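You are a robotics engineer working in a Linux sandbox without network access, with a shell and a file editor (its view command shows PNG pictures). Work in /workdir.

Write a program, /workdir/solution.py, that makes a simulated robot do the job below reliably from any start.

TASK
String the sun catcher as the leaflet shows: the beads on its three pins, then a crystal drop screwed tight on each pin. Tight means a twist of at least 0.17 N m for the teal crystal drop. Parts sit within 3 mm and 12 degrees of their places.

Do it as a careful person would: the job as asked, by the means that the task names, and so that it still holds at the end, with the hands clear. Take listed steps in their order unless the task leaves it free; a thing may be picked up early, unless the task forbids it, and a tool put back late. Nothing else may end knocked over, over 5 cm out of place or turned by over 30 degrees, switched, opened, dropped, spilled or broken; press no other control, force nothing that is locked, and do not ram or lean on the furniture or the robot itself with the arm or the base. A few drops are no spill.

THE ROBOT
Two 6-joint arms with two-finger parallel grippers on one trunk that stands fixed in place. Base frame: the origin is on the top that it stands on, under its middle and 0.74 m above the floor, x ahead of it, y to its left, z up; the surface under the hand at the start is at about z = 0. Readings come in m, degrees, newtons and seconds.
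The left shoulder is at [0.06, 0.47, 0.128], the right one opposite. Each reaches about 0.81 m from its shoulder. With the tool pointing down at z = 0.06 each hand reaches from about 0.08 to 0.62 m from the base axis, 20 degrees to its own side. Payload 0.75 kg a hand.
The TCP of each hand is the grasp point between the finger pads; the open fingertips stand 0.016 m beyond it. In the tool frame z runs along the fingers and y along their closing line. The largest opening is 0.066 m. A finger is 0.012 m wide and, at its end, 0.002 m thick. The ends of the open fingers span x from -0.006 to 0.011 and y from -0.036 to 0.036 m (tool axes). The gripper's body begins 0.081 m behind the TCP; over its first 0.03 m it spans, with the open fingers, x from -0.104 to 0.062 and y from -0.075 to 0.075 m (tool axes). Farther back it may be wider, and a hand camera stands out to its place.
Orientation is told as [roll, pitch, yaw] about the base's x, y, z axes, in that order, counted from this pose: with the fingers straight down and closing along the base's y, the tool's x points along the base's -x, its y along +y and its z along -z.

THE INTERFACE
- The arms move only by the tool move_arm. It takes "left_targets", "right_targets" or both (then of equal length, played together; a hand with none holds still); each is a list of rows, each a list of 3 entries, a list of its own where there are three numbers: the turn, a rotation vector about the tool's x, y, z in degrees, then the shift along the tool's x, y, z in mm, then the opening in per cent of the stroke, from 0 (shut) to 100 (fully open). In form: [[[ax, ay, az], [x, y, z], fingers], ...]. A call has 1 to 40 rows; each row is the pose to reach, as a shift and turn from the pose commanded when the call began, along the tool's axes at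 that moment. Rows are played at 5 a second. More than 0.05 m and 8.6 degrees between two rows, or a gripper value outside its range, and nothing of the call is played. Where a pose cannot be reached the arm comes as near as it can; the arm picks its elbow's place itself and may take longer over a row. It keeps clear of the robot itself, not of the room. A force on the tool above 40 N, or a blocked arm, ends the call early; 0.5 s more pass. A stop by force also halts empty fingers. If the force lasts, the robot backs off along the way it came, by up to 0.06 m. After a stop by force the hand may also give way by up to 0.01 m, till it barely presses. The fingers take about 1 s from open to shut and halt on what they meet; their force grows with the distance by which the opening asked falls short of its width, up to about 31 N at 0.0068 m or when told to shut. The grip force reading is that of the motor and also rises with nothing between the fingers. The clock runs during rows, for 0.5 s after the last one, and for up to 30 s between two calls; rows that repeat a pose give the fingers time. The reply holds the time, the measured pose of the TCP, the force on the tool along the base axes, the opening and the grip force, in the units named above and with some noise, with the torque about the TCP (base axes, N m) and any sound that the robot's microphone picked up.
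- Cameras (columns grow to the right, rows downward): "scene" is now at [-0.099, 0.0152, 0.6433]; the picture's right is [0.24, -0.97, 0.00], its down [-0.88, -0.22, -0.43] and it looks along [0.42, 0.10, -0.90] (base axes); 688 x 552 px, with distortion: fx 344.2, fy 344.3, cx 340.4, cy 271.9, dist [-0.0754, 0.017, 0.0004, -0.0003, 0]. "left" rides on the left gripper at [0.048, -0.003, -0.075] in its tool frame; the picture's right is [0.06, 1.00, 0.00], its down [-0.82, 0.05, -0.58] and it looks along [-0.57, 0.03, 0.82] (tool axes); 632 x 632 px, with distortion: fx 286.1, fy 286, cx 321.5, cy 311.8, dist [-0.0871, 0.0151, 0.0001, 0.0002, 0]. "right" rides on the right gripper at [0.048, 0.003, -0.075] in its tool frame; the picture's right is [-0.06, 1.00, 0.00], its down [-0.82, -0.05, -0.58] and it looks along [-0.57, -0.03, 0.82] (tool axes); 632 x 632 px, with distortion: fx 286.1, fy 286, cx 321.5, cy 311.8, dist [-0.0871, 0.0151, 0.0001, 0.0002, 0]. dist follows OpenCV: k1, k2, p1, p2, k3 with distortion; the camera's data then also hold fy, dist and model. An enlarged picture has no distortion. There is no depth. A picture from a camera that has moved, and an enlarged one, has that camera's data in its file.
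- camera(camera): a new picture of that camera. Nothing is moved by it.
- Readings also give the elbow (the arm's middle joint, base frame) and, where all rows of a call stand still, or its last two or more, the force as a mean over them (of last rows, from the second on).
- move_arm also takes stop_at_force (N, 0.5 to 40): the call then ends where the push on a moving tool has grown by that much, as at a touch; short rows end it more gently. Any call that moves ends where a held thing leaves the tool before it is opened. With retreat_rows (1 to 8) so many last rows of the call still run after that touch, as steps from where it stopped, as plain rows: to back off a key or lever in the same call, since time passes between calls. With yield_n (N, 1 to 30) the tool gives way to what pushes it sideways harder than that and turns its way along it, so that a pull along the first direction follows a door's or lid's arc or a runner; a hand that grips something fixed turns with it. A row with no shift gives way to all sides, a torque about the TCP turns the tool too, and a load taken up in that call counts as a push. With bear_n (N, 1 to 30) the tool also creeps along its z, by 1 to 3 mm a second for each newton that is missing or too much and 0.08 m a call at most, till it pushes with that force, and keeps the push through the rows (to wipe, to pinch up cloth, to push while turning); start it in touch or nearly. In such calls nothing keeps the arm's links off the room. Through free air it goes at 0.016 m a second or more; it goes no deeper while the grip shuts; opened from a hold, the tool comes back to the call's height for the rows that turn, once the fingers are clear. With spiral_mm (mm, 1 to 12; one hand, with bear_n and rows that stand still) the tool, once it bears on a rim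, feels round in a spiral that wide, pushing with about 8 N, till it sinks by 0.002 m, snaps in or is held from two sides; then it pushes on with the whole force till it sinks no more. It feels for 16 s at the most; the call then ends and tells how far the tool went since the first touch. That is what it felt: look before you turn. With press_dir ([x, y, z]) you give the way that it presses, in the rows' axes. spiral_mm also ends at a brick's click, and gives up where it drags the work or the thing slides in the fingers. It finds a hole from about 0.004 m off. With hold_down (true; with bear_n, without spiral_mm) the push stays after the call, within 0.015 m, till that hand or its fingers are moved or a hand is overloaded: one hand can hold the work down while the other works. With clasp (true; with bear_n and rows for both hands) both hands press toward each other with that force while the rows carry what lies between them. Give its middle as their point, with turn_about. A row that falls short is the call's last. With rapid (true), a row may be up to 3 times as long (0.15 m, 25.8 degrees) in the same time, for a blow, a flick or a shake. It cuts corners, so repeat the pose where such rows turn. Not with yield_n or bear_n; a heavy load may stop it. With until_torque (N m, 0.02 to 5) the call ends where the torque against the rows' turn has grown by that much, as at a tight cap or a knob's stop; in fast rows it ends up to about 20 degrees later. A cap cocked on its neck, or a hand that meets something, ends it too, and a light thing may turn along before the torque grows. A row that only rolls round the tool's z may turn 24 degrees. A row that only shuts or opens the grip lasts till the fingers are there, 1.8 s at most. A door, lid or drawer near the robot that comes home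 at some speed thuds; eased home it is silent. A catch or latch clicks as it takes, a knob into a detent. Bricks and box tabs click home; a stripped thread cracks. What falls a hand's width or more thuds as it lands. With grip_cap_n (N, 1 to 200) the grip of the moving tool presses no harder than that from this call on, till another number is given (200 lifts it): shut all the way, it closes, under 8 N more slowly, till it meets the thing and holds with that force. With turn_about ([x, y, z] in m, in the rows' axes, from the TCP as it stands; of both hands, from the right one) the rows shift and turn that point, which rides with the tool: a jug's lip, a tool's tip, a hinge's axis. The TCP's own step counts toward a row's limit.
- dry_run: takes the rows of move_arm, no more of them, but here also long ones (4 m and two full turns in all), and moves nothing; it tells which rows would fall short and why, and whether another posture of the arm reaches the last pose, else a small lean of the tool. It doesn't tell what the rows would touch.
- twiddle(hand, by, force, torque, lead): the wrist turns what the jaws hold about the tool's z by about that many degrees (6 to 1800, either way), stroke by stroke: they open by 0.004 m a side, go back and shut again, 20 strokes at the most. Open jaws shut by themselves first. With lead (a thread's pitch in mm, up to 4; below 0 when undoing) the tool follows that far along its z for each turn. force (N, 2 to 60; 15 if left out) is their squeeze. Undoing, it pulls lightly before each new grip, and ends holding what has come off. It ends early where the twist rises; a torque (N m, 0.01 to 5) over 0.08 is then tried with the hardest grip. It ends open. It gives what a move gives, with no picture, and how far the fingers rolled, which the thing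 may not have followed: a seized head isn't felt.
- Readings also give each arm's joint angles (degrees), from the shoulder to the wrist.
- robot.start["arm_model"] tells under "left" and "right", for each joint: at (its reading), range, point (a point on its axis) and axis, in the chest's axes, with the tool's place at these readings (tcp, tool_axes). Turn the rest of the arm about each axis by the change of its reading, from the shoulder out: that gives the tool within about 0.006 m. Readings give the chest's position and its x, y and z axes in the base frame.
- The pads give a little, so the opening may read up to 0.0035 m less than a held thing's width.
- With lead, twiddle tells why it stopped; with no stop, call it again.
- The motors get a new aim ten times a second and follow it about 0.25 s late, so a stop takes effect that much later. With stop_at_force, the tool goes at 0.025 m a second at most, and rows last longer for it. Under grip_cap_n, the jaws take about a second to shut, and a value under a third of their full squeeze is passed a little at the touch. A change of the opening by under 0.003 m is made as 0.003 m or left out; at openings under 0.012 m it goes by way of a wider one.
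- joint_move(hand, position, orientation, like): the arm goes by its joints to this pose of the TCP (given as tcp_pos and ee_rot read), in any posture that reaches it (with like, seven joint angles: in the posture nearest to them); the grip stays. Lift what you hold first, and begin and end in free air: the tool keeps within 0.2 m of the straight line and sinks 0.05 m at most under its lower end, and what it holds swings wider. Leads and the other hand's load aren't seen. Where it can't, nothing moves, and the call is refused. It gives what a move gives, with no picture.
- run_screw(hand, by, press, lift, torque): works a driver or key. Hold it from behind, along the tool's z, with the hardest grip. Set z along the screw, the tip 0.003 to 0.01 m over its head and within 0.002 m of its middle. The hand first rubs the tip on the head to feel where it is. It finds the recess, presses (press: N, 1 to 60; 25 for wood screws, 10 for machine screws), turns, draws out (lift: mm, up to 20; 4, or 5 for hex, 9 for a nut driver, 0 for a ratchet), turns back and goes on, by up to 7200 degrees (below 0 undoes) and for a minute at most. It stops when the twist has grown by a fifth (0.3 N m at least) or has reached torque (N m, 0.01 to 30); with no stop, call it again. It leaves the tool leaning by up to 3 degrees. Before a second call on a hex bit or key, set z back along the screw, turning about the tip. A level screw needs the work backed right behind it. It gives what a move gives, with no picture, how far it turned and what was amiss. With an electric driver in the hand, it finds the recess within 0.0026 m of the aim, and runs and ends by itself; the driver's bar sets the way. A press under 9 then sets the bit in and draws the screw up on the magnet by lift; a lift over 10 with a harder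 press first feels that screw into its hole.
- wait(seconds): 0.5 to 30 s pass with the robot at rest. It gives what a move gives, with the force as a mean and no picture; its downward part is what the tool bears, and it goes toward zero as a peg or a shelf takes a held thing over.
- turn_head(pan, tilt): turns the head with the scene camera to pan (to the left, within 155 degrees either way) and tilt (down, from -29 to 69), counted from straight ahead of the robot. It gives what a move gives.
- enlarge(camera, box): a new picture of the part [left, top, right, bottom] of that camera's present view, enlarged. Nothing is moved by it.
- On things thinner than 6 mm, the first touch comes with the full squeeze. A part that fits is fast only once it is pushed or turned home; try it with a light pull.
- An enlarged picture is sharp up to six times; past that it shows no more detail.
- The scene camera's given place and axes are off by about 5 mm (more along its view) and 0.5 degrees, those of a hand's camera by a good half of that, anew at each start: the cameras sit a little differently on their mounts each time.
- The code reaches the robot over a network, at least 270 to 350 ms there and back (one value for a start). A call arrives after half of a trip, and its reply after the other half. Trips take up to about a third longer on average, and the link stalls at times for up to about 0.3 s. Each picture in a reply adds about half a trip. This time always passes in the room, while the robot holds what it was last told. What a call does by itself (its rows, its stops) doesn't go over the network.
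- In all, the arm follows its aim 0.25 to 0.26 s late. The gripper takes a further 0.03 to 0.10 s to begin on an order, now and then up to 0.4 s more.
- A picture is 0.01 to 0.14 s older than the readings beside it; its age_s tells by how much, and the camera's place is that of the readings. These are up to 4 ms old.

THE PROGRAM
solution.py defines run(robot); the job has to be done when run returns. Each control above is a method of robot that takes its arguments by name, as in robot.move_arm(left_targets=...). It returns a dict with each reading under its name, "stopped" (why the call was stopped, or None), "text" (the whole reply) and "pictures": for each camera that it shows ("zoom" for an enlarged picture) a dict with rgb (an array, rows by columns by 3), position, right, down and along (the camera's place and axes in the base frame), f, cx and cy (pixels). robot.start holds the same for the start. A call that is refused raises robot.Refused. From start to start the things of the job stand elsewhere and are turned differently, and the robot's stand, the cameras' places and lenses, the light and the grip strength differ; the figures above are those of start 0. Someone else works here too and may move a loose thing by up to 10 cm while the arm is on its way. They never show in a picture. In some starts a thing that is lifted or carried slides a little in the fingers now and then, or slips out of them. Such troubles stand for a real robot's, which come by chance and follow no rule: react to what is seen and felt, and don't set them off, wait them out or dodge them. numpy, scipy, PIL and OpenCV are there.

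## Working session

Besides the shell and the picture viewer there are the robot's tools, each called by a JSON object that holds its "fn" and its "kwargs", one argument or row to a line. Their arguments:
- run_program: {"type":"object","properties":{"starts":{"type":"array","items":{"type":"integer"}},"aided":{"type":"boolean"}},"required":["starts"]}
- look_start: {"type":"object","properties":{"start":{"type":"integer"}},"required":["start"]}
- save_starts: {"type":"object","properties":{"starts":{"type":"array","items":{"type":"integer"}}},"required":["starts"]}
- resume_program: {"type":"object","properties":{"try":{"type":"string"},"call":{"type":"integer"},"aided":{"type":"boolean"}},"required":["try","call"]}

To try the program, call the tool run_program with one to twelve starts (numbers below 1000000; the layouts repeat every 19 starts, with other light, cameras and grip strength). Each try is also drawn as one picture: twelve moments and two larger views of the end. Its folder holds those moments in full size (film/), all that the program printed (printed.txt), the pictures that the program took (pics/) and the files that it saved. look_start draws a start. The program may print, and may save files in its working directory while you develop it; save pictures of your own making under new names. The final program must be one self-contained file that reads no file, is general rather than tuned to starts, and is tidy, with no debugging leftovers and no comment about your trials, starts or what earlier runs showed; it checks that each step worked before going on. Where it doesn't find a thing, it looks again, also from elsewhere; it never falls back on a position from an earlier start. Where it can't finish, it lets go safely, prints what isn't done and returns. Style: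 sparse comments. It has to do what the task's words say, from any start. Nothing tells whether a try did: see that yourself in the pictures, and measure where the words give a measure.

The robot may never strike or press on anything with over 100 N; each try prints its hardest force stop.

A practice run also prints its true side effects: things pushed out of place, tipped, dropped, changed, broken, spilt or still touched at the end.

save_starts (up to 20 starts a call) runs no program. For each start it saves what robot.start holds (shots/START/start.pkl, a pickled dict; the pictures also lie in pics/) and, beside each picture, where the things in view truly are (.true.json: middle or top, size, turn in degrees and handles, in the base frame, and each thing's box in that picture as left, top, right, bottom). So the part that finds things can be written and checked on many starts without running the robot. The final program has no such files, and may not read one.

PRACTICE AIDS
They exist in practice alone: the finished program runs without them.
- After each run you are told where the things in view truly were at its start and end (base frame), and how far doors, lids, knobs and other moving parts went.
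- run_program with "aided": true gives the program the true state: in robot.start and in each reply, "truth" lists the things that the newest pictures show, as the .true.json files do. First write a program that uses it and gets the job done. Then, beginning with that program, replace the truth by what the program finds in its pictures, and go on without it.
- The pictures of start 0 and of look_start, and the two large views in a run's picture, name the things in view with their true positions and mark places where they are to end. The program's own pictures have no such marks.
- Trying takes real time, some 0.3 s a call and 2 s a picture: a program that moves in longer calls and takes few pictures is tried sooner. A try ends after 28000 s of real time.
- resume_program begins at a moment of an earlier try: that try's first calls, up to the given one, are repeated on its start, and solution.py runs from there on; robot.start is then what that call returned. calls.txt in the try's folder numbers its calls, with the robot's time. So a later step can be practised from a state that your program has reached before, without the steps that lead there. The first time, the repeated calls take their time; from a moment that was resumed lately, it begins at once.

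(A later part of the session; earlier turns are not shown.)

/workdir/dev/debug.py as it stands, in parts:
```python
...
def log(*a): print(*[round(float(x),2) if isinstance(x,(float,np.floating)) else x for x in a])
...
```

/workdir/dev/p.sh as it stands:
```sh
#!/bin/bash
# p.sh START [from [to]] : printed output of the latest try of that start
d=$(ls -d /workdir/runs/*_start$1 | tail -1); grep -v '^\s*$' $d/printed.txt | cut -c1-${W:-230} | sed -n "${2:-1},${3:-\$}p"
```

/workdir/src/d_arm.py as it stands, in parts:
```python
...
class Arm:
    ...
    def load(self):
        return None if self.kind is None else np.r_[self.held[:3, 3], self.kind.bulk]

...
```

```bash
cd /workdir && for s in 3 6 18; do echo "== $s"; dev/p.sh $s | grep -E "Trouble|GOT|FAILED|Traceback|^put teal F" | cut -c1-120; done; echo == 4;  dev/p.sh 4 | grep -E "Trouble|SLIP|STRUNG|Traceback|^put| at |search" | cut -c1-130; echo; dev/p.sh 11 | grep -A22 "^put teal False \[100.  90" | cut -c1-200
```

```text
== 3
GOT teal [303.5 300.2   8. ] t 142.0
GOT teal [406.7 354.1   8. ] t 226.3
put teal False [160.  90.  10.] 0.61 [ 79.2  49.9  43.7   1.9  85.9 -98.4]
GOT teal [150.2 106.7   8. ] t 410.9
== 6
GOT teal [110.4  76.8   8. ] t 142.4
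put teal False [190.  30.  10.] 1.04 [72.1 24.9 87.8  5.4 67.7  8.8]
GOT teal [155.4   3.7   8. ] t 253.8
put teal False [220. 300.  10.] 2.65 [ 54.4 -10.7 137.1  -5.4  58.5 117.1]
GOT teal [382.7 117.9   8. ] t 360.2
== 18
GOT teal [438.4 527.5   8. ] t 145.9
put teal False [400. 120.  10.] 1.37 [ 46.   29.9  80.3  -1.7  70.5 137.9]
GOT teal [431.8 129.8   8. ] t 248.3
GOT teal [430.3 -33.4   8. ] t 373.7
== 4
 at [408.6 249.    2.4] dz -3.01 tilt 0.23
SLIP gold [409.8 249.8  90.6]
Trouble: the gold bead is not on its pin.
Trouble: a gold part is not where it was seen.
 at [427.2 198.2   3.6] dz -1.67 tilt 0.31
STRUNG 1 193.9
 at [ 58.3 270.2   7.8] dz -1.02 tilt 0.47
put red True [100. 150.  10.] 1.2 [ 83.4  12.3 109.1   1.3  69.7  -7.9]
SLIP red [ 57.6 261.9  77.4]
Trouble: the red part has shifted in the fingers.
 at [ 52.6 262.3   8. ] dz -0.94 tilt 0.2
STRUNG 2 272.4
 at [360.3  60.7   6.5] dz -1.23 tilt 0.31
SLIP white [360.7  61.4  96.1]
Trouble: the white bead is not on its pin.
 at [129.5 -24.9   8.3] dz 0.67 tilt 0.57
STRUNG 3 361.2
 at [237.7 176.1   8. ] dz -1.63 tilt 0.2
SLIP orange [237.6 177.7  50.6]
Trouble: the orange bead is not on its pin.
 at [ 88.1 224.7  11.4] dz -0.59 tilt 90.26
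put orange False [100. 180.  10.] 0.6 [ 81.7  -1.4 125.8   2.6  55.4 -10.1]
 at [ 99.9 178.9  11.5] dz -0.73 tilt 89.63
 at [100.6 178.3  12.9] dz 2.25 tilt 90.28
 at [ 99.9 178.9  11.3] dz -0.85 tilt 89.62
put orange True [100.  90.  10.] 1.61 [  66.5   40.3   74.8   29.9  103.4 -148. ]
 at [101.1  88.5   9.4] dz -0.03 tilt 0.58
STRUNG 4 591.5
 at [375.6  22.9   6.3] dz -1.54 tilt 0.36
SLIP white [376.5  22.3  78. ]
Trouble: the white bead is not on its pin.
Trouble: neither hand can get at a white part.
Trouble: neither hand can get at a white part.
Trouble: neither hand can get at a white part.
 at [ 244.3 -257.     6.6] dz -1.73 tilt 0.76
put white True [130.  30.  10.] 3.05 [ 82.5  37.   68.6  -0.4  75.9 -10.5]
 at [129.4  31.2   7.7] dz 0.01 tilt 0.64
STRUNG 5 726.8
 at [197.   86.7   9.7] dz -0.44 tilt 0.42
SLIP blue [196.8  84.8  70.3]
Trouble: the blue bead is not on its pin.
 at [222.3 -33.5   8.8] dz 0.45 tilt 89.68
 at [224.3 -34.3   7.5] dz -1.24 tilt 89.57
put blue True [130.  60.  10.] 2.24 [  67.1   23.6  105.4   66.9   38.9 -106.1]
 at [127.4  61.2   9.9] dz -0.12 tilt 0.15
STRUNG 6 884.0
Trouble: a green part is not where it was seen.
 at [188.9 129.5   6.7] dz -0.76 tilt 0.12
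SLIP green [187.2 129.   88.6]
Trouble: the green bead is not on its pin.
 at [196.5 133.    8.4] dz -0.72 tilt 90.1
put green False [160. 120.  10.] 0.51 [  73.5    9.6  111.9    2.5   57.5 -108. ]
 at [160.4 119.5   9.1] dz 0.07 tilt 89.61
put green True [160. 120.  10.] 1.34 [101.9  16.6 117.4 -47.5  68.2 129.5]
 at [160.  120.4   6.9] dz -0.74 tilt 0.36
STRUNG 7 1068.1

put teal False [100.  90.  10.] 4.23 [ 86.1  48.9  46.1  -1.3  85.5 -39.5]
  # 35 teal sh 0.89 rim 0.00 m 1.14 n 629 [ 0. -0.  0.] [0.  0.1 0.1]
 held [ 1.2  0.1 10.9] [57.3 -0.1] width 18.7
 down [99.8 92.8 10.8] [-0.2  2.7  0.8] 90.57 [0.8 6.9 4. ]
plan teal [99.8 92.8 10.8] left 17.16 36.0 [ 77.8  44.6  64.8  10.2 109.4  19.3] t 355.4
  # 36 teal sh 0.00 rim 0.00 m 0.01 n 0 [  8.2  12.1 -10.8] [  4.6  -8.8 -63.3]
Trouble: a teal part is not where it was seen.
  # 37 head sh 0.95 rim 0.00 m 0.88 n 553 [ 1.1  1.9 -1.1] [ 0.  -0.3 -0.4]
stand change [-0.1 -0.   0.1] [-0.   0.1 -0. ]
map [232.9  60. ] teal:259,342 teal:130,241 teal:58,181 red:310,-415 red:155,111 orange:375,301 orange:192,-355 green:202,206 green:194,-412 green:164,163 green:147,6 blue:382,-11 blue:364,143 blue:33
plan teal [ 58. 181.   8.] left 0.04 36.0 [ 91.4  -3.1 127.8  -1.7  53.6   2.7] t 413.9
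  # 38 teal sh 0.88 rim 0.00 m 1.18 n 668 [-1.5 -1.  -3.9] [ 87.7 -15.4 -16.8]
 at [ 54.5 180.8  10.6] dz 0.84 tilt 90.17
plan teal [ 54.5 180.8  10.6] right 16.87 36.0 [ 83.1  37.5  78.6  41.1  30.9 -65. ] t 397.5
  # 39 teal sh 1.00 rim 0.00 m 1.28 n 674 [ 2.4  1.5 -7.2] [-89.7   8.7  -6.9]
 at [ 55.1 181.   10.5] dz 1.18 tilt 89.9
plan teal [ 55.1 181.   10.5] left 17.34 36.0 [83.5 28.5 94.3  8.3 96.5 14.9] t 429.0
  # 40 teal sh 0.83 rim 0.00 m 1.18 n 701 [-1.2 -0.7 -1.6] [89.6 10.8 -2.5]
 at [ 54.2 180.4   9.6] dz -0.14 tilt 89.9
plan teal [ 54.2 180.4   9.6] left 17.56 36.0 [83.7 28.7 94.2  8.3 96.4 15. ] t 451.3
 take True [ 2.   0.5 10.3] t 461.0
  # 41 teal sh 0.81 rim 0.00 m 1.13 n 646 [-0.  -1.3  0.3] [-1.7 46.5 -7.2]
 held [ 2.9 -0.1 11.2] [-41.7   0.4] width 18.4
```

```bash
cd /workdir && W=900 dev/p.sh 4 | awk '/SLIP white \[376/{p=1} p{print} /STRUNG 5/{p=0}' | grep -E "^map|Trouble|plan|dry" | sed -E 's/(teal|red|orange|green|blue|purple|black):[-0-9,]+ ?//g' | cut -c1-220 | head -30;  W=900 dev/p.sh 4 | awk '/SLIP white \[376/{p=1} p{print} /STRUNG 5/{p=0}' | grep -E "^map" | tail -1; ls runs/018_start4/pics | wc -l
```

```text
Trouble: the white bead is not on its pin.
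map [281.3  60.7] gold:491,-216 gold:377,396 white:441,-257 white:357,108 white:297,-417 white:245,-257 
Trouble: neither hand can get at a white part.
map [281.3  60.7] gold:491,-216 gold:377,396 white:441,-257 white:357,108 white:297,-417 white:245,-257 
Trouble: neither hand can get at a white part.
map [281.3  60.7] gold:491,-216 gold:377,396 white:441,-257 white:357,108 white:297,-417 white:245,-257 
Trouble: neither hand can get at a white part.
map [281.3  60.7] gold:491,-216 gold:377,396 white:441,-257 white:357,108 white:297,-417 white:245,-257 
plan white [ 245.4 -257.2    8. ] right 12.06 35.0 [ 49.3  -3.2 129.2  -0.   53.1 -13.8] t 514.2
plan white [ 244.3 -257.     6.6] right 12.0 35.0 [ 49.5  -3.1 129.4  -0.   52.9 -13.6] t 654.5
plan white [130.8  32.1   7.1] left 0.04 35.0 [ 79.9  23.2  91.3   2.6  64.4 -11.6] t 640.4
plan white [129.4  31.2   7.7] left 0.01 35.0 [ 80.1  23.2  91.    2.6  64.6 -11.5] t 694.6
map [281.3  60.7] teal:377,114 teal:297,-70 teal:100,270 red:351,-416 orange:234,-355 green:314,267 green:272,310 green:234,-411 green:193,132 blue:357,-146 blue:321,-236 blue:202,89 purple:352,-352 purple:341,-63 purple:295,-355 purple:233,-63 gold:491,-216 gold:377,396 white:441,-257 white:357,108 white:297,-417 white:245,-257 black:391,191
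360
```

View /workdir/runs/017_start7/film.png

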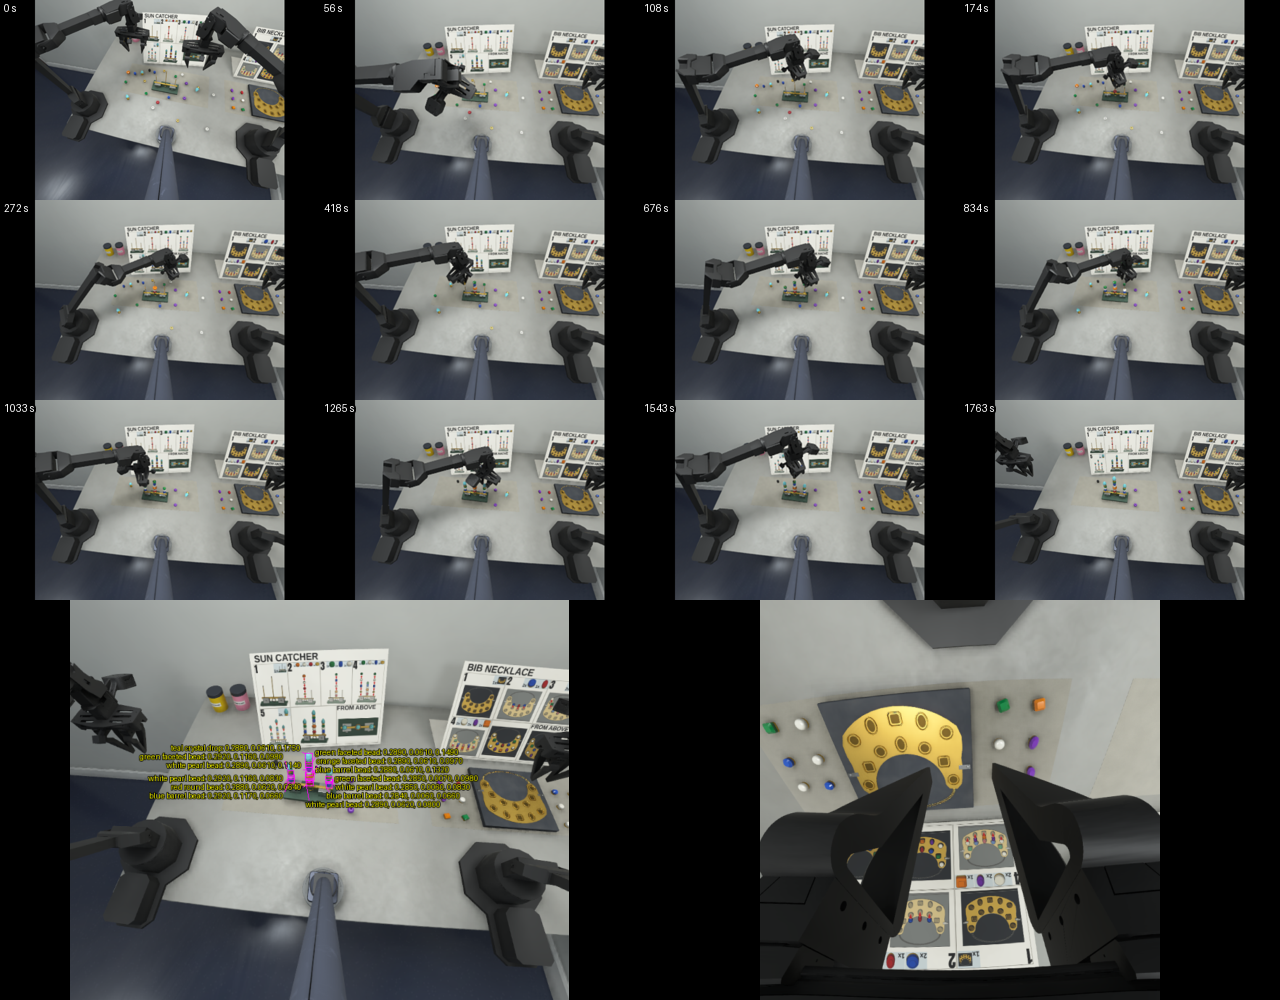

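```bash
cd /workdir && for s in 4 7 10 12 14; do echo "== $s"; grep -v '^\s*$' runs/017_start$s/printed.txt | grep -E "^stand change|^map" | cut -c1-60 | tr '\n' ';' | sed 's/teal[^;]*;/;/g; s/red[^;]*;/;/g' | cut -c1-900; echo; done; ls runs/017_start7/film
```

```text
== 4
map [282.7  60.8] ;stand change [-0.  0.  0.] [-0.   0.1  0. ];map [284.8  61.1] ;stand change [-0.1  0.   0. ] [-0.   0.1  0. ];map [284.2  62.8] ;stand change [-0. -0.  0.] [-0.   0.1  0. ];map [284.2  62.8] ;stand change [-0.   0.   0.1] [0. 0. 0.];map [281.   60.3] ;stand change [1.7 0.5 0. ] [ 0.   0.  -1.4];map [282.8  61.1] ;stand change [-1.2  0.1  0. ] [ 0.  -0.  -0.7];map [281.5  61.2] ;stand change [-0.9  0.4  0. ] [ 0.   0.  -0.7];map [280.7  61.6] ;

== 7
map [285.4  62. ] ;stand change [ 0.  0. -0.] [ 0. -0.  0.];map [285.6  59.7] ;stand change [3.9 1.  0. ] [ 0.  -0.  -3.1];map [289.1  61.3] ;stand change [-0.7  0.3  0. ] [ 0.  -0.  -0.7];map [288.3  61.5] ;stand change [-0.1 -0.1 -0.1] [ 0.  -0.  -0.1];map [288.3  61.5] ;

== 10
map [279.8  60. ] ;stand change [-0.3 -0.1  0.2] [-0.   0.2 -0.1];map [288.2  62. ] ;stand change [-0.3 -0.1  0.3] [-0.   0.2 -0.1];map [289.1  61.9] ;stand change [-0.2 -0.1  0.4] [-0.   0.2  0.1];map [286.1  60.3] ;stand change [-1.5  0.1  0.2] [-0.   0.2 -0.8];map [284.7  60.4] ;stand change [-0.7  0.2  0.1] [-0.  -0.  -0.5];map [284.7  60.5] ;

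== 12
map [279.2  62.7] ;stand change [-0. -0.  0.] [-0.   0.1  0. ];map [285.2  62.1] ;stand change [-0.1  5.   0.2] [-0.   0.1  0.4];map [286.5  67.6] ;stand change [0. 0. 0.] [ 0. -0. -0.];map [286.5  67.6] ;stand change [-0.1 -0.   0.1] [ 0. -0.  0.];map [286.5  67.6] ;stand change [-2.8  0.9 -0.1] [ 0.  -0.  -2.4];map [283.6  68.4] ;stand change [ 0.  -0.   0.1] [ 0.  -0.  -0.1];map [283.9  68.4] ;

== 14
map [287.5  65.3] ;stand change [-0.  0. -0.] [-0.  0.  0.];map [286.8  65.4] ;stand change [0.1 0.1 0.1] [ 0.  -0.  -0.2];map [283.5  63. ] ;stand change [-0.7  0.2  0.2] [ 0.  -0.  -0.9];map [283.   63.2] ;stand change [-0.   0.  -0.1] [ 0.  -0.  -0.1];map [282.9  63.1] ;

00_0s.png
01_56s.png
02_108s.png
03_174s.png
04_272s.png
05_418s.png
06_676s.png
07_834s.png
08_1033s.png
09_1265s.png
10_1543s.png
11_1763s.png
```

```bash
cd /workdir && python3 -c "
import cv2,numpy as np
a=cv2.imread('runs/017_start7/film.png'); print(a.shape)
c=a[735:815,270:350]; b=cv2.imread('runs/017_start7/film/11_1763s.png'); print(b.shape)
k=688/499; d=b[int(135*k):int(215*k),int(200*k):int(280*k)]
cv2.imwrite('view/a.png',np.hstack([cv2.resize(c,(640,640),interpolation=cv2.INTER_CUBIC),cv2.resize(d,(640,640),interpolation=cv2.INTER_CUBIC)]))"
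```

```text
(1000, 1280, 3)
(400, 640, 3)
```

View /workdir/view/a.png

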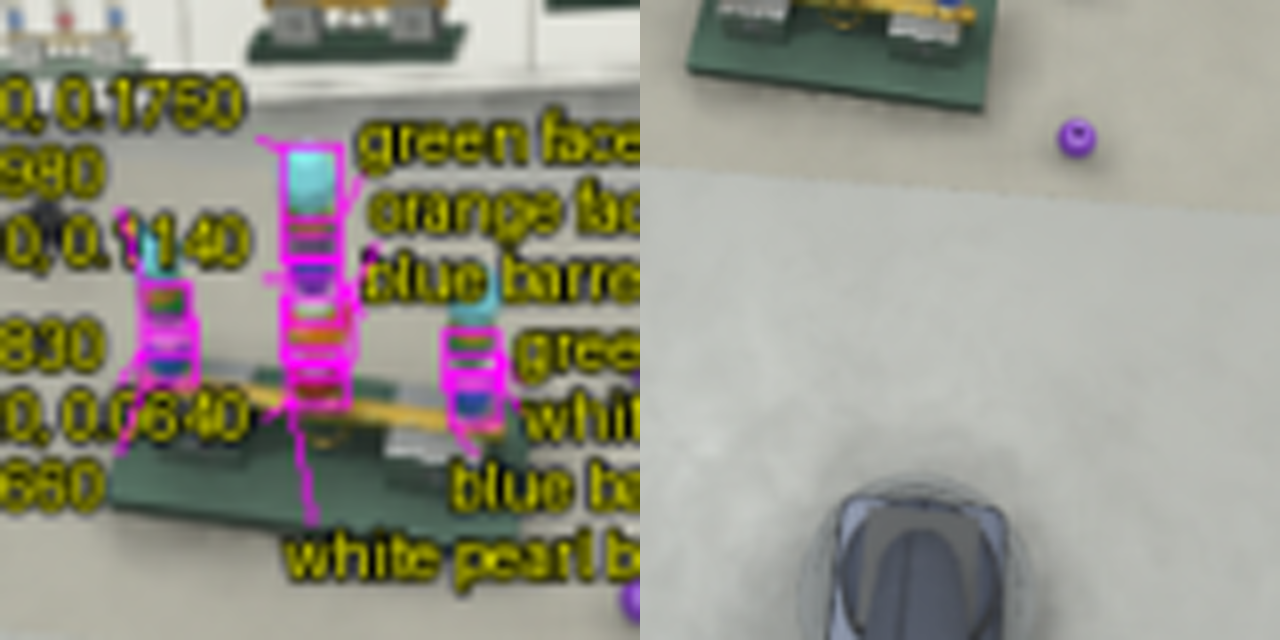

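```bash
cd /workdir && for s in 7 12; do echo "== $s"; grep -v '^\s*$' runs/017_start$s/printed.txt | awk '/^approach/{a=$0} /teal/{t=1} t&&/^ top|^ settled|^ off|TWIST|^approach/{print}' | cut -c1-100 | awk '/^approach/{print; next} /TWIST/{print ""; print; next} {printf "%s;",$0} END{print ""}' | sed -E 's/ +/ /g; s/\] [0-9.]+;/];/g' | tail -12 | cut -c1-700; done; echo; grep -v '^\s*$' runs/017_start12/printed.txt | grep -E "^ tip|^approach|^ top|Trouble|stand change" | head -64 | cut -c1-70 | paste - - - | cut -c1-200
```

```text
== 7
 settled False [-0.5 1.1 3.3] t 719.2 [ 0. -1.2 -1.6]; off [-0.5 1.1 3.3] [ 0. -1.2 -1.6]; off [-0.6 1.6 -1.2] [-1.6 1.8 -0.9]; settled True [ 0.1 -0.3 3.2] t 732.4 [ 0.8 -0.8 -0.4]; off [ 0.1 -0.3 3.2] [ 0.8 -0.8 -0.4]; off [ 0.5 -0.8 -4.6] [ 2.6 -4.9 1.7]; top [-0.2 -0.5 -0.1];approach 2 -60.0 0.24 t 802.2
 settled False [ 0.4 -0.5 3.5] t 819.8 [ 0.5 0.9 -0.8]; off [ 0.4 -0.5 3.5] [ 0.5 0.9 -0.8]; off [ 0.1 -0.4 -7.7] [ 0.9 -0.8 -0.1]; top [ 0.5 -1. -0.5];approach 2 -60.0 0.24 t 846.4
 settled True [ 0.5 -0.1 2.3] t 857.2 [ 1.6 -2.8 0.5]; off [ 0.5 -0.1 2.3] [ 1.6 -2.8 0.5]; off [ 1. -0.4 -7.4] [-0.3 -2.3 1.1]; top [ 0.3 0.3 -0.8];approach 1 60.0 0.25 t 925.5
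 settled True [-0.2 -0.2 2.6] t 949.7 [ 0.5 -0.9 -0.6]; off [-0.2 -0.2 2.6] [ 0.5 -0.9 -0.6]; off [-0.1 -0.3 -4. ] [-1.4 0. 3.5]; top [1.6 0.5 1.8]; top [2.3 0.5 1.3]; top [3.9 0.9 0.9]; top [5.3 1.1 0.6]; top [5.1 0.9 0.1]; top [ 6.2 1.1 -0.3]; top [ 6.4 1.2 -0.6]; top [ 6.2 1.1 -0.9]; top [ 6.2 1. -0.9]; top [ 6.4 1.1 -0.6]; top [ 6.5 1.2 -0.7];
TWIST pin 1 0.25 idle 0.08 t 1128.7
 top [ 6.5 1.1 -0.8];approach 2 -60.0 0.23 t 1225.0
 settled True [ 0.2 -0.2 4.2] t 1246.2 [ 1.3 -2. -0.5]; off [ 0.2 -0.2 4.2] [ 1.3 -2. -0.5]; off [-0.2 0.8 -3.9] [-2.1 3. -2.5]; top [-0.5 0.3 2.5]; top [-0.5 0.3 1.9]; top [-0.4 0.3 1.4]; top [-1.2 0.6 1. ]; top [-1.6 0.6 0.6]; top [-1.2 0.5 0.1]; top [-1.5 0.4 -0.2]; top [-1.5 0.8 -0.5]; top [-1.4 0.5 -0.5]; top [-1.5 0.6 -0.5]; top [-1.7 0.5 -0.6];
TWIST pin 2 0.22 idle 0.08 t 1454.4
 top [-1.7 0.6 -0.6];approach 0 -60.0 0.17 t 1536.8
 settled False [-1.2 -0.2 2.9] t 1559.3 [-2.1 2.2 -2.8]; off [-1.2 -0.2 2.9] [-2.1 2.2 -2.8]; off [-0.3 0.6 -4.1] [-2.1 4. 1.4]; top [-0. 0.3 2. ]; top [-0.1 0.4 1.7]; top [-0.1 0.3 1.2]; top [-0.2 0.5 0.8]; top [-0.2 0.2 0.4]; top [-0.1 0.2 -0. ]; top [ 0.2 0.3 -0.3]; top [-0.3 0.2 -0.6]; top [ 0. 0.1 -0.7]; top [-0.2 0.2 -0.8]; top [-0. 0.1 -0.8];
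TWIST pin 0 0.24 idle 0.08 t 1750.3
 top [-0.1 0. -1. ];
== 12
 settled True [0. 0.1 3. ] t 641.1 [ 1.9 -4.9 1.2]; off [0. 0.1 3. ] [ 1.9 -4.9 1.2]; off [-0.7 1.2 -6.7] [ 1.3 -2. -1.8]; top [-0.7 -0.4 -0.2];approach 2 -60.0 0.17 t 740.9
 settled True [ 0.1 -0.2 2. ] t 751.2 [ 0.3 1.5 -0.9]; off [ 0.1 -0.2 2. ] [ 0.3 1.5 -0.9]; off [-0.7 -0.1 -6.9] [ 0. -0.8 -0.2]; top [ 0.4 0.3 -0.4];approach 2 -60.0 0.21 t 773.4
 settled True [-0.3 -0.1 4.5] t 793.2 [-0.4 1.5 -0.8]; off [-0.3 -0.1 4.5] [-0.4 1.5 -0.8]; off [-0.6 0. -6.8] [ 0.3 -1.3 0.7]; top [-0.2 -0.9 -1. ];approach 1 60.0 0.22 t 888.0
 settled True [ 0.4 -0.4 2.1] t 903.8 [ 0.5 1.7 -1.9]; off [ 0.4 -0.4 2.1] [ 0.5 1.7 -1.9]; off [-0.1 -0.2 -0.7] [-5.2 5.8 1.9]; settled True [ 0.4 -0.5 3.6] t 916.2 [ 0.5 -1.4 -1.5]; off [ 0.4 -0.5 3.6] [ 0.5 -1.4 -1.5]; off [-0.2 0.1 -3.4] [-2. 1.6 0.6]; top [-0.4 4.7 2.2]; top [-0.4 4.6 1.8]; top [-0.4 4.8 1.1]; top [-0.5 4.9 0.6]; top [-0.3 4.9 0.3]; top [-0.4 5. 0. ]; top [-0.3 4.9 -0.5]; top [-0.2 5. -0.5]; top [-0.5 5. -0.5];
TWIST pin 1 0.29 idle 0.08 t 1077.2
 top [-0.6 4.9 -0.7];approach 2 -60.0 0.19 t 1380.3
 settled True [0.2 0. 3.4] t 1402.6 [-0.8 0. -0.8]; off [0.2 0. 3.4] [-0.8 0. -0.8]; off [-0.2 0. -3.8] [ 0.1 -0.7 0.3]; top [0.1 0. 2.4]; top [0.3 0. 1.6]; top [0.1 0. 1.4]; top [ 0.1 -0.1 1. ]; top [0.1 0. 0.6]; top [-0.1 -0.1 0.1]; top [ 0.1 -0. -0.3]; top [-3.9 0.7 -0.4];
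TWIST pin 2 0.27 idle 0.09 t 1540.0
 top [-5.2 0.9 -0.4];approach 0 -60.0 0.17 t 1622.2
 settled True [-0.4 0. 3.8] t 1641.6 [-0.3 2.1 -1.5]; off [-0.4 0. 3.8] [-0.3 2.1 -1.5]; off [-0.5 -0. -2. ] [-1.9 4.8 -0.9]; settled True [-0.4 0.5 3.7] t 1652.8 [ 0.2 -2.2 -0.7]; off [-0.4 0.5 3.7] [ 0.2 -2.2 -0.7]; off [-0.9 0.4 -2. ] [-1.3 1.2 -0.9]; settled True [-0.5 0.6 4.4] t 1665.5 [ 0.1 0.2 -0.7]; off [-0.5 0.6 4.4] [ 0.1 0.2 -0.7]; off [-0.5 0.4 -4.3] [0.1 0.5 2.4]; top [-0.1 0.1 2.3]; top [-0.1 0.1 1.8]; top [-0.2 0.1 1.4]; top [-0.2 -0.2 0.9]; top [-0.2 0.1 0.4]; top [-0.2 0.1 0.1]; top [-0.2 -0.2 -0.5]; top [ 0.1 0.2 -0.8]; top [ 0. -0.1 -0.8]; top [ 0.1 0.2 -0.6];
TWIST pin 0 0.32 idle 0.08 t 1848.6
 top [-0.3 0.1 -0.6];

stand change [-0. -0.  0.] [-0.   0.1  0. ]	approach 0 -60.0 0.17 t 101.5	 tip [285.1  62.  163.4] [-0.  -0.1  0.1]
 tip [285.2  61.8 163.4] [ 0.1 -0.2  0.1]	 top [-0.6  0.1  0.1] 44.89	approach 0 -60.0 0.17 t 156.8
 tip [285.3  61.7 163.2] [ 0.2 -0.3 -0.1]	 tip [285.1  62.  163.3] [ 0.  -0.1 -0. ]	 top [ 0.1 -0.7  0.3] 44.89
approach 0 -60.0 0.17 t 208.9	 tip [285.   61.7 163.4] [-0.1 -0.4  0.1]	 top [ 0.9  0.6 -0.6] 44.89
approach 0 -60.0 0.17 t 248.4	 tip [285.2  61.9 163.2] [ 0.1 -0.2 -0.1]	 top [ 0.4 -0.9 -0.7] 23.02
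approach 0 -60.0 0.17 t 290.6	 tip [285.1  61.5 163.1] [ 0.1 -0.5 -0.2]	 top [ 0.6 -0.2 -0.5] 44.9
approach 0 -60.0 0.17 t 334.4	 tip [285.2  61.8 163.4] [ 0.2 -0.2  0.1]	 top [ 0.2 -0.3 -1.2] 44.9
approach 0 -60.0 0.17 t 376.1	 tip [285.   61.9 163.4] [ 0.  -0.   0.1]	 top [-0.1  0.7 -1.3] 2.22
approach 1 60.0 0.27 t 414.9	 tip [284.5 117.2 112. ] [-0.4  0.3 -0.2]	 top [-0.   0.8 -0.4] 44.91
approach 1 60.0 0.17 t 457.7	 tip [284.3 116.9 112. ] [-0.4  0.1 -0.2]	 top [-0.6  0.7 -0.6] 44.93
approach 1 0.0 2.23 t 506.7	 tip [284.6 116.8 111.8] [ 0.   0.1 -0.4]	 top [-0.3 -0.3 -0.4] 44.94
approach 1 60.0 0.17 t 548.9	 tip [284.2 117.1 112.3] [-0.3  0.5  0.1]	 top [-0.4  1.1 -0.9] 3.03
approach 2 -60.0 0.17 t 590.6	 tip [284.1   6.5 112.1] [-0.2 -0.2 -0.1]	 top [-0.1  0.7 -0.8] 44.95
approach 2 0.0 2.09 t 630.7	 tip [284.7   6.5 112.3] [ 0.3 -0.1  0.1]	 top [-0.7 -0.4 -0.2] 44.95
approach 2 -60.0 0.17 t 740.9	 tip [286.2   7.6 112. ] [-0.5  0.1 -0.2]	 top [ 0.4  0.3 -0.4] 0.24
approach 2 -60.0 0.21 t 773.4	 tip [286.3   7.4 112.1] [-0.4 -0.2 -0.1]	 top [-0.2 -0.9 -1. ] 13.56
approach 1 60.0 0.22 t 888.0	 tip [287.2 117.7 109.2] [ 1.   0.1 -3. ]	 tip [286.1 122.2 111.8] [-0.3  4.6 -0.4]
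 top [-0.4  4.7  2.2] 25.32	 top [-0.4  4.6  1.8] 31.43	 top [-0.4  4.8  1.1] 37.06
 top [-0.5  4.9  0.6] 43.46	 top [-0.3  4.9  0.3] 4.05	 top [-0.4  5.   0. ] 9.65
 top [-0.3  4.9 -0.5] 29.04	 top [-0.2  5.  -0.5] 9.06	 top [-0.5  5.  -0.5] 25.84
 top [-0.6  4.9 -0.7] 15.76	stand change [-0.1  5.   0.2] [-0.   0.1  0.4]	Trouble: a teal part is not where it was seen.
stand change [0. 0. 0.] [ 0. -0. -0.]		
```

```bash
cd /workdir && grep -v '^\s*$' runs/017_start12/printed.txt | awk '/t 793.2/{p=1} p{print} /t 916.2/{exit}' | cut -c1-150; grep -o "teal[^}]*" shots/12/pics/000_scene.true.json | head -3 | cut -c1-200
```

```text
 settled True [-0.3 -0.1  4.5] t 793.2 [-0.4  1.5 -0.8]
 off [-0.3 -0.1  4.5] [-0.4  1.5 -0.8]
  # 129 green sh 0.99 rim 0.41 m 1.46 n 657 [-0.  0. -0.] [-0. -0. -0.]
 held [ 3.1 -0.  11. ] [-0.9 -0.3] width 16.6
 off [-0.6  0.  -6.8] [ 0.3 -1.3  0.7]
  # 130 top green sh 0.97 rim 0.45 m 1.53 n 565 [-0.6 -0.   1.2] [ -0.1   7.8 -10.8]
 top [-0.2 -0.9 -1. ] 13.56
plan teal [270.6 217.3   8. ] left 0.01 [ 49.4   3.2 119.4   3.1  57.3   4.2] t 800.7
  # 131 teal sh 0.87 rim 0.00 m 1.11 n 596 [-2.7 -2.  -3.5] [ 89.3   0.1 -25.4]
 at [264.2 216.1   9.7] dz -0.34 tilt 90.2
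plan teal [264.2 216.1   9.7] left 24.22 [ 50.2   3.5 120.1   3.2  56.2  30. ] t 807.0
  # 132 teal sh 0.89 rim 0.00 m 1.15 n 626 [-0.5 -2.8 -4. ] [74.1 79.8 -9.9]
 at [264.  216.1   9.6] dz -0.39 tilt 90.26
plan teal [264.  216.1   9.6] left 24.0 [ 50.2   3.5 120.2   3.2  56.2  30. ] t 812.6
 take True [ 2.3  0.1 11.2] t 819.1
  # 133 teal sh 0.89 rim 0.00 m 1.22 n 573 [-0.1  0.1  0.6] [-0.2  0.  -0. ]
 held [ 1.9 -0.  11.6] [-57.3  -0. ] width 18.5
put teal False [280. 240.  10.] 0.49 [ 45.4   2.1 121.6   3.2  56.1  15.2]
  # 134 teal sh 0.85 rim 0.00 m 1.16 n 561 [-0.  0. -0.] [ 0.  -0.1 -0. ]
 held [ 1.9 -0.  11.6] [-57.3  -0. ] width 18.5
 down [-0.5 -1.2 -0.5] 90.26 [1.2 0.8 2.4]
plan teal [279.5 238.8   9.5] left 17.76 [40.7 29.9 91.5 10.7 99.8  8.7] t 833.5
  # 135 teal sh 0.93 rim 0.00 m 1.26 n 669 [-1.2 -2.4 -1.3] [ 85.6  31.9 -32.4]
 at [277.3 235.1   9.6] dz 0.11 tilt 90.25
plan teal [277.3 235.1   9.6] left 17.68 [41.3 30.  91.3 11.  99.9  9.1] t 836.9
 take True [ 2.3  0.1 10.5] t 846.3
  # 136 teal sh 0.79 rim 0.00 m 1.16 n 664 [-0.1  0.2  0.5] [-2.3 45.3 -5.2]
 held [ 1.8 -0.  10.7] [-42.9  -0.1] width 18.6
put teal True [370. 270.  10.] 1.61 [ 48.2  32.8  87.3 -26.7  98.7 144.2]
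  # 137 teal sh 0.80 rim 0.00 m 1.09 n 624 [-0.   0.  -0.1] [-2.3 44.6 -5. ]
 held [ 1.8 -0.1 10.6] [-42.8  -0.1] width 18.6
 down [-1.   0.1 -0.4] 0.23 [-1.4 -0.1 -0.9]
plan teal [369.  270.1  18.1] left 0.06 [ 32.1   9.6 110.7   3.2  59.5 136.9] t 866.5
  # 138 teal sh 1.00 rim 0.00 m 1.30 n 667 [  2.2   1.6 -10.3] [ -0.2 -63.   88.9]
 at [368.4 270.4  17.4] dz -1.18 tilt 0.3
plan teal [368.4 270.4  17.4] left 0.0 [ 32.1   9.6 110.9   3.2  59.4 136.9] t 872.0
 take False [-0.7  0.8  7.3] t 884.1
  # 139 teal sh 0.92 rim 0.00 m 1.28 n 689 [-0.  -0.1  0.1] [ -0.4  26.1 -36.3]
 held [-0.6 -0.   7.5] [-0.2 -0.3] width 18.6
approach 1 60.0 0.22 t 888.0
  # 140 teal sh 0.88 rim 0.00 m 1.18 n 685 [ 0.  -0.   0.1] [ 0.1  0.  -0. ]
 held [-0.6 -0.   7.5] [-0.3 -0.3] width 18.6
  # 141 stand sh 0.94 rim 0.00 m 0.90 n 187 [-0.5 -2.2  3.7] [0.4 0.1 0.2]
 tip [287.2 117.7 109.2] [ 1.   0.1 -3. ]
  # 142 teal sh 0.85 rim 0.00 m 1.15 n 686 [0. 0. 0.] [-0.   0.1 -0. ]
 held [-0.6 -0.   7.6] [-0.3 -0.3] width 18.6
 settled True [ 0.4 -0.4  2.1] t 903.8 [ 0.5  1.7 -1.9]
 off [ 0.4 -0.4  2.1] [ 0.5  1.7 -1.9]
  # 143 teal sh 0.82 rim 0.00 m 1.13 n 672 [0.  0.1 0. ] [ 1.  -0.4 -0.5]
 held [-0.7  0.   7.5] [-1.3  0.3] width 18.6
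 off [-0.1 -0.2 -0.7] [-5.2  5.8  1.9]
  # 144 teal sh 0.88 rim 0.00 m 1.19 n 684 [-0.  -0.1  0. ] [-2.1 -0.2 -0. ]
 held [-0.6 -0.   7.6] [0.7 0.4] width 18.6
  # 145 stand sh 0.92 rim 0.00 m 0.89 n 221 [2.9 3.3 2.6] [0.1 0.2 0. ]
 tip [286.1 122.2 111.8] [-0.3  4.6 -0.4]
  # 146 teal sh 0.87 rim 0.00 m 1.17 n 683 [ 0.  -0.1 -0.1] [ 0. -0.  0.]
 held [-0.5 -0.   7.6] [0.7 0.4] width 18.6
 settled True [ 0.4 -0.5  3.6] t 916.2 [ 0.5 -1.4 -1.5]
teal crystal drop", "centre": [0.15, -0.12, 0.01], "size": [0.02, 0.02, 0.037], "yaw": -159.0, "tilt": 90, "foot_top_z": [0.0, 0.02], "box": [408, 306, 422, 328]
```

```bash
cd /workdir && python3 -c "
import cv2,numpy as np
cv2.imwrite('view/a.png',np.hstack([cv2.imread('runs/017_start12/fit%d.jpg'%n) for n in (141,145)]))"; for s in 2 3 4 6 7 9 10 11 12 14 16 18; do grep -h "^ tip" runs/017_start$s/printed.txt; done | python3 -c "
import sys,re,numpy as np
a=np.array([[float(x) for x in re.findall(r'-?\d+\.\d*',l)][3:6] for l in sys.stdin]); print(len(a),a.std(0),np.sort(np.abs(a[:,2]))[-8:],np.sort(np.hypot(a[:,0],a[:,1]))[-12:])"
```

```text
231 [0.27887189 0.4271567  0.42914737] [1.  1.1 1.2 1.3 2.  2.1 2.2 3. ] [0.78102497 0.78102497 0.80622577 0.80622577 0.82462113 0.86023253
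 0.89442719 0.90553851 0.90553851 1.00498756 1.40356688 4.60977223]
```

View /workdir/view/a.png

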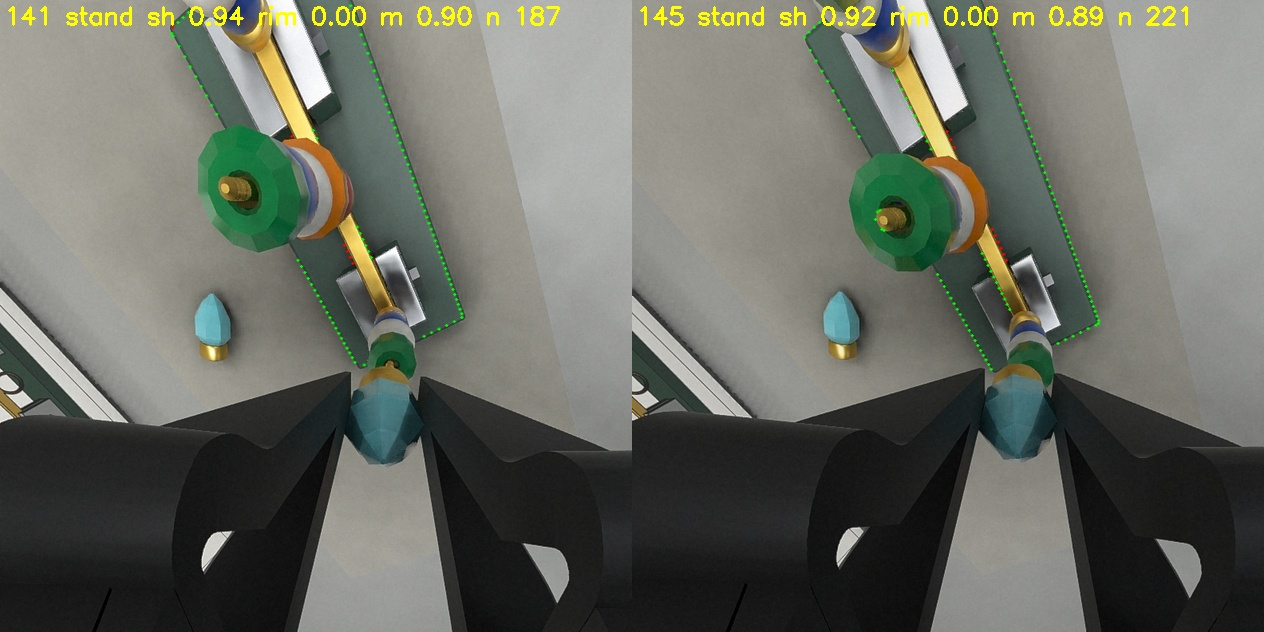

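```bash
cd /workdir && python3 -c "
import pickle,glob,numpy as np
np.set_printoptions(suppress=True,precision=1,linewidth=200)
z=[]
for f in glob.glob('runs/017*/log.pkl'):
    L=pickle.load(open(f,'rb')); seen=False
    for e in L['fits']:
        if e['tag'] in('gold',): seen=True
        if seen and e['tag']=='stand' and e['pose'] is not None and any(w<30 for w in e['widths'][:1]):
            z.append(((e['pose']-e['guess'])[:3,3]@e['guess'][:3,2],f[14:-8],e['n']))
a=np.array([x[0] for x in z]); print(len(a),np.percentile(a,[1,5,25,50,75,95,99])); print([(round(x[0],1),x[1],x[2]) for x in sorted(z,key=lambda x:-abs(x[0]))[:14]])"; grep -c "stand none" runs/017*/printed.txt | tr '\n' ' '
```

```text
259 [-8.2 -1.8 -0.2  0.1  0.3  1.2  4.2]
[(np.float64(13.4), '12', 111), (np.float64(-11.4), '12', 110), (np.float64(-11.1), '6', 73), (np.float64(-8.4), '14', 77), (np.float64(-8.1), '14', 76), (np.float64(-7.4), '10', 104), (np.float64(-6.4), '6', 74), (np.float64(5.1), '6', 71), (np.float64(4.6), '10', 103), (np.float64(-4.3), '12', 141), (np.float64(3.9), '12', 112), (np.float64(3.8), '10', 102), (np.float64(-3.6), '3', 13), (np.float64(3.0), '6', 72)]
runs/017_start10/printed.txt:0 runs/017_start11/printed.txt:0 runs/017_start12/printed.txt:0 runs/017_start14/printed.txt:0 runs/017_start16/printed.txt:0 runs/017_start18/printed.txt:0 runs/017_start2/printed.txt:0 runs/017_start3/printed.txt:0 runs/017_start4/printed.txt:0 runs/017_start6/printed.txt:0 runs/017_start7/printed.txt:0 runs/017_start9/printed.txt:0 
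```

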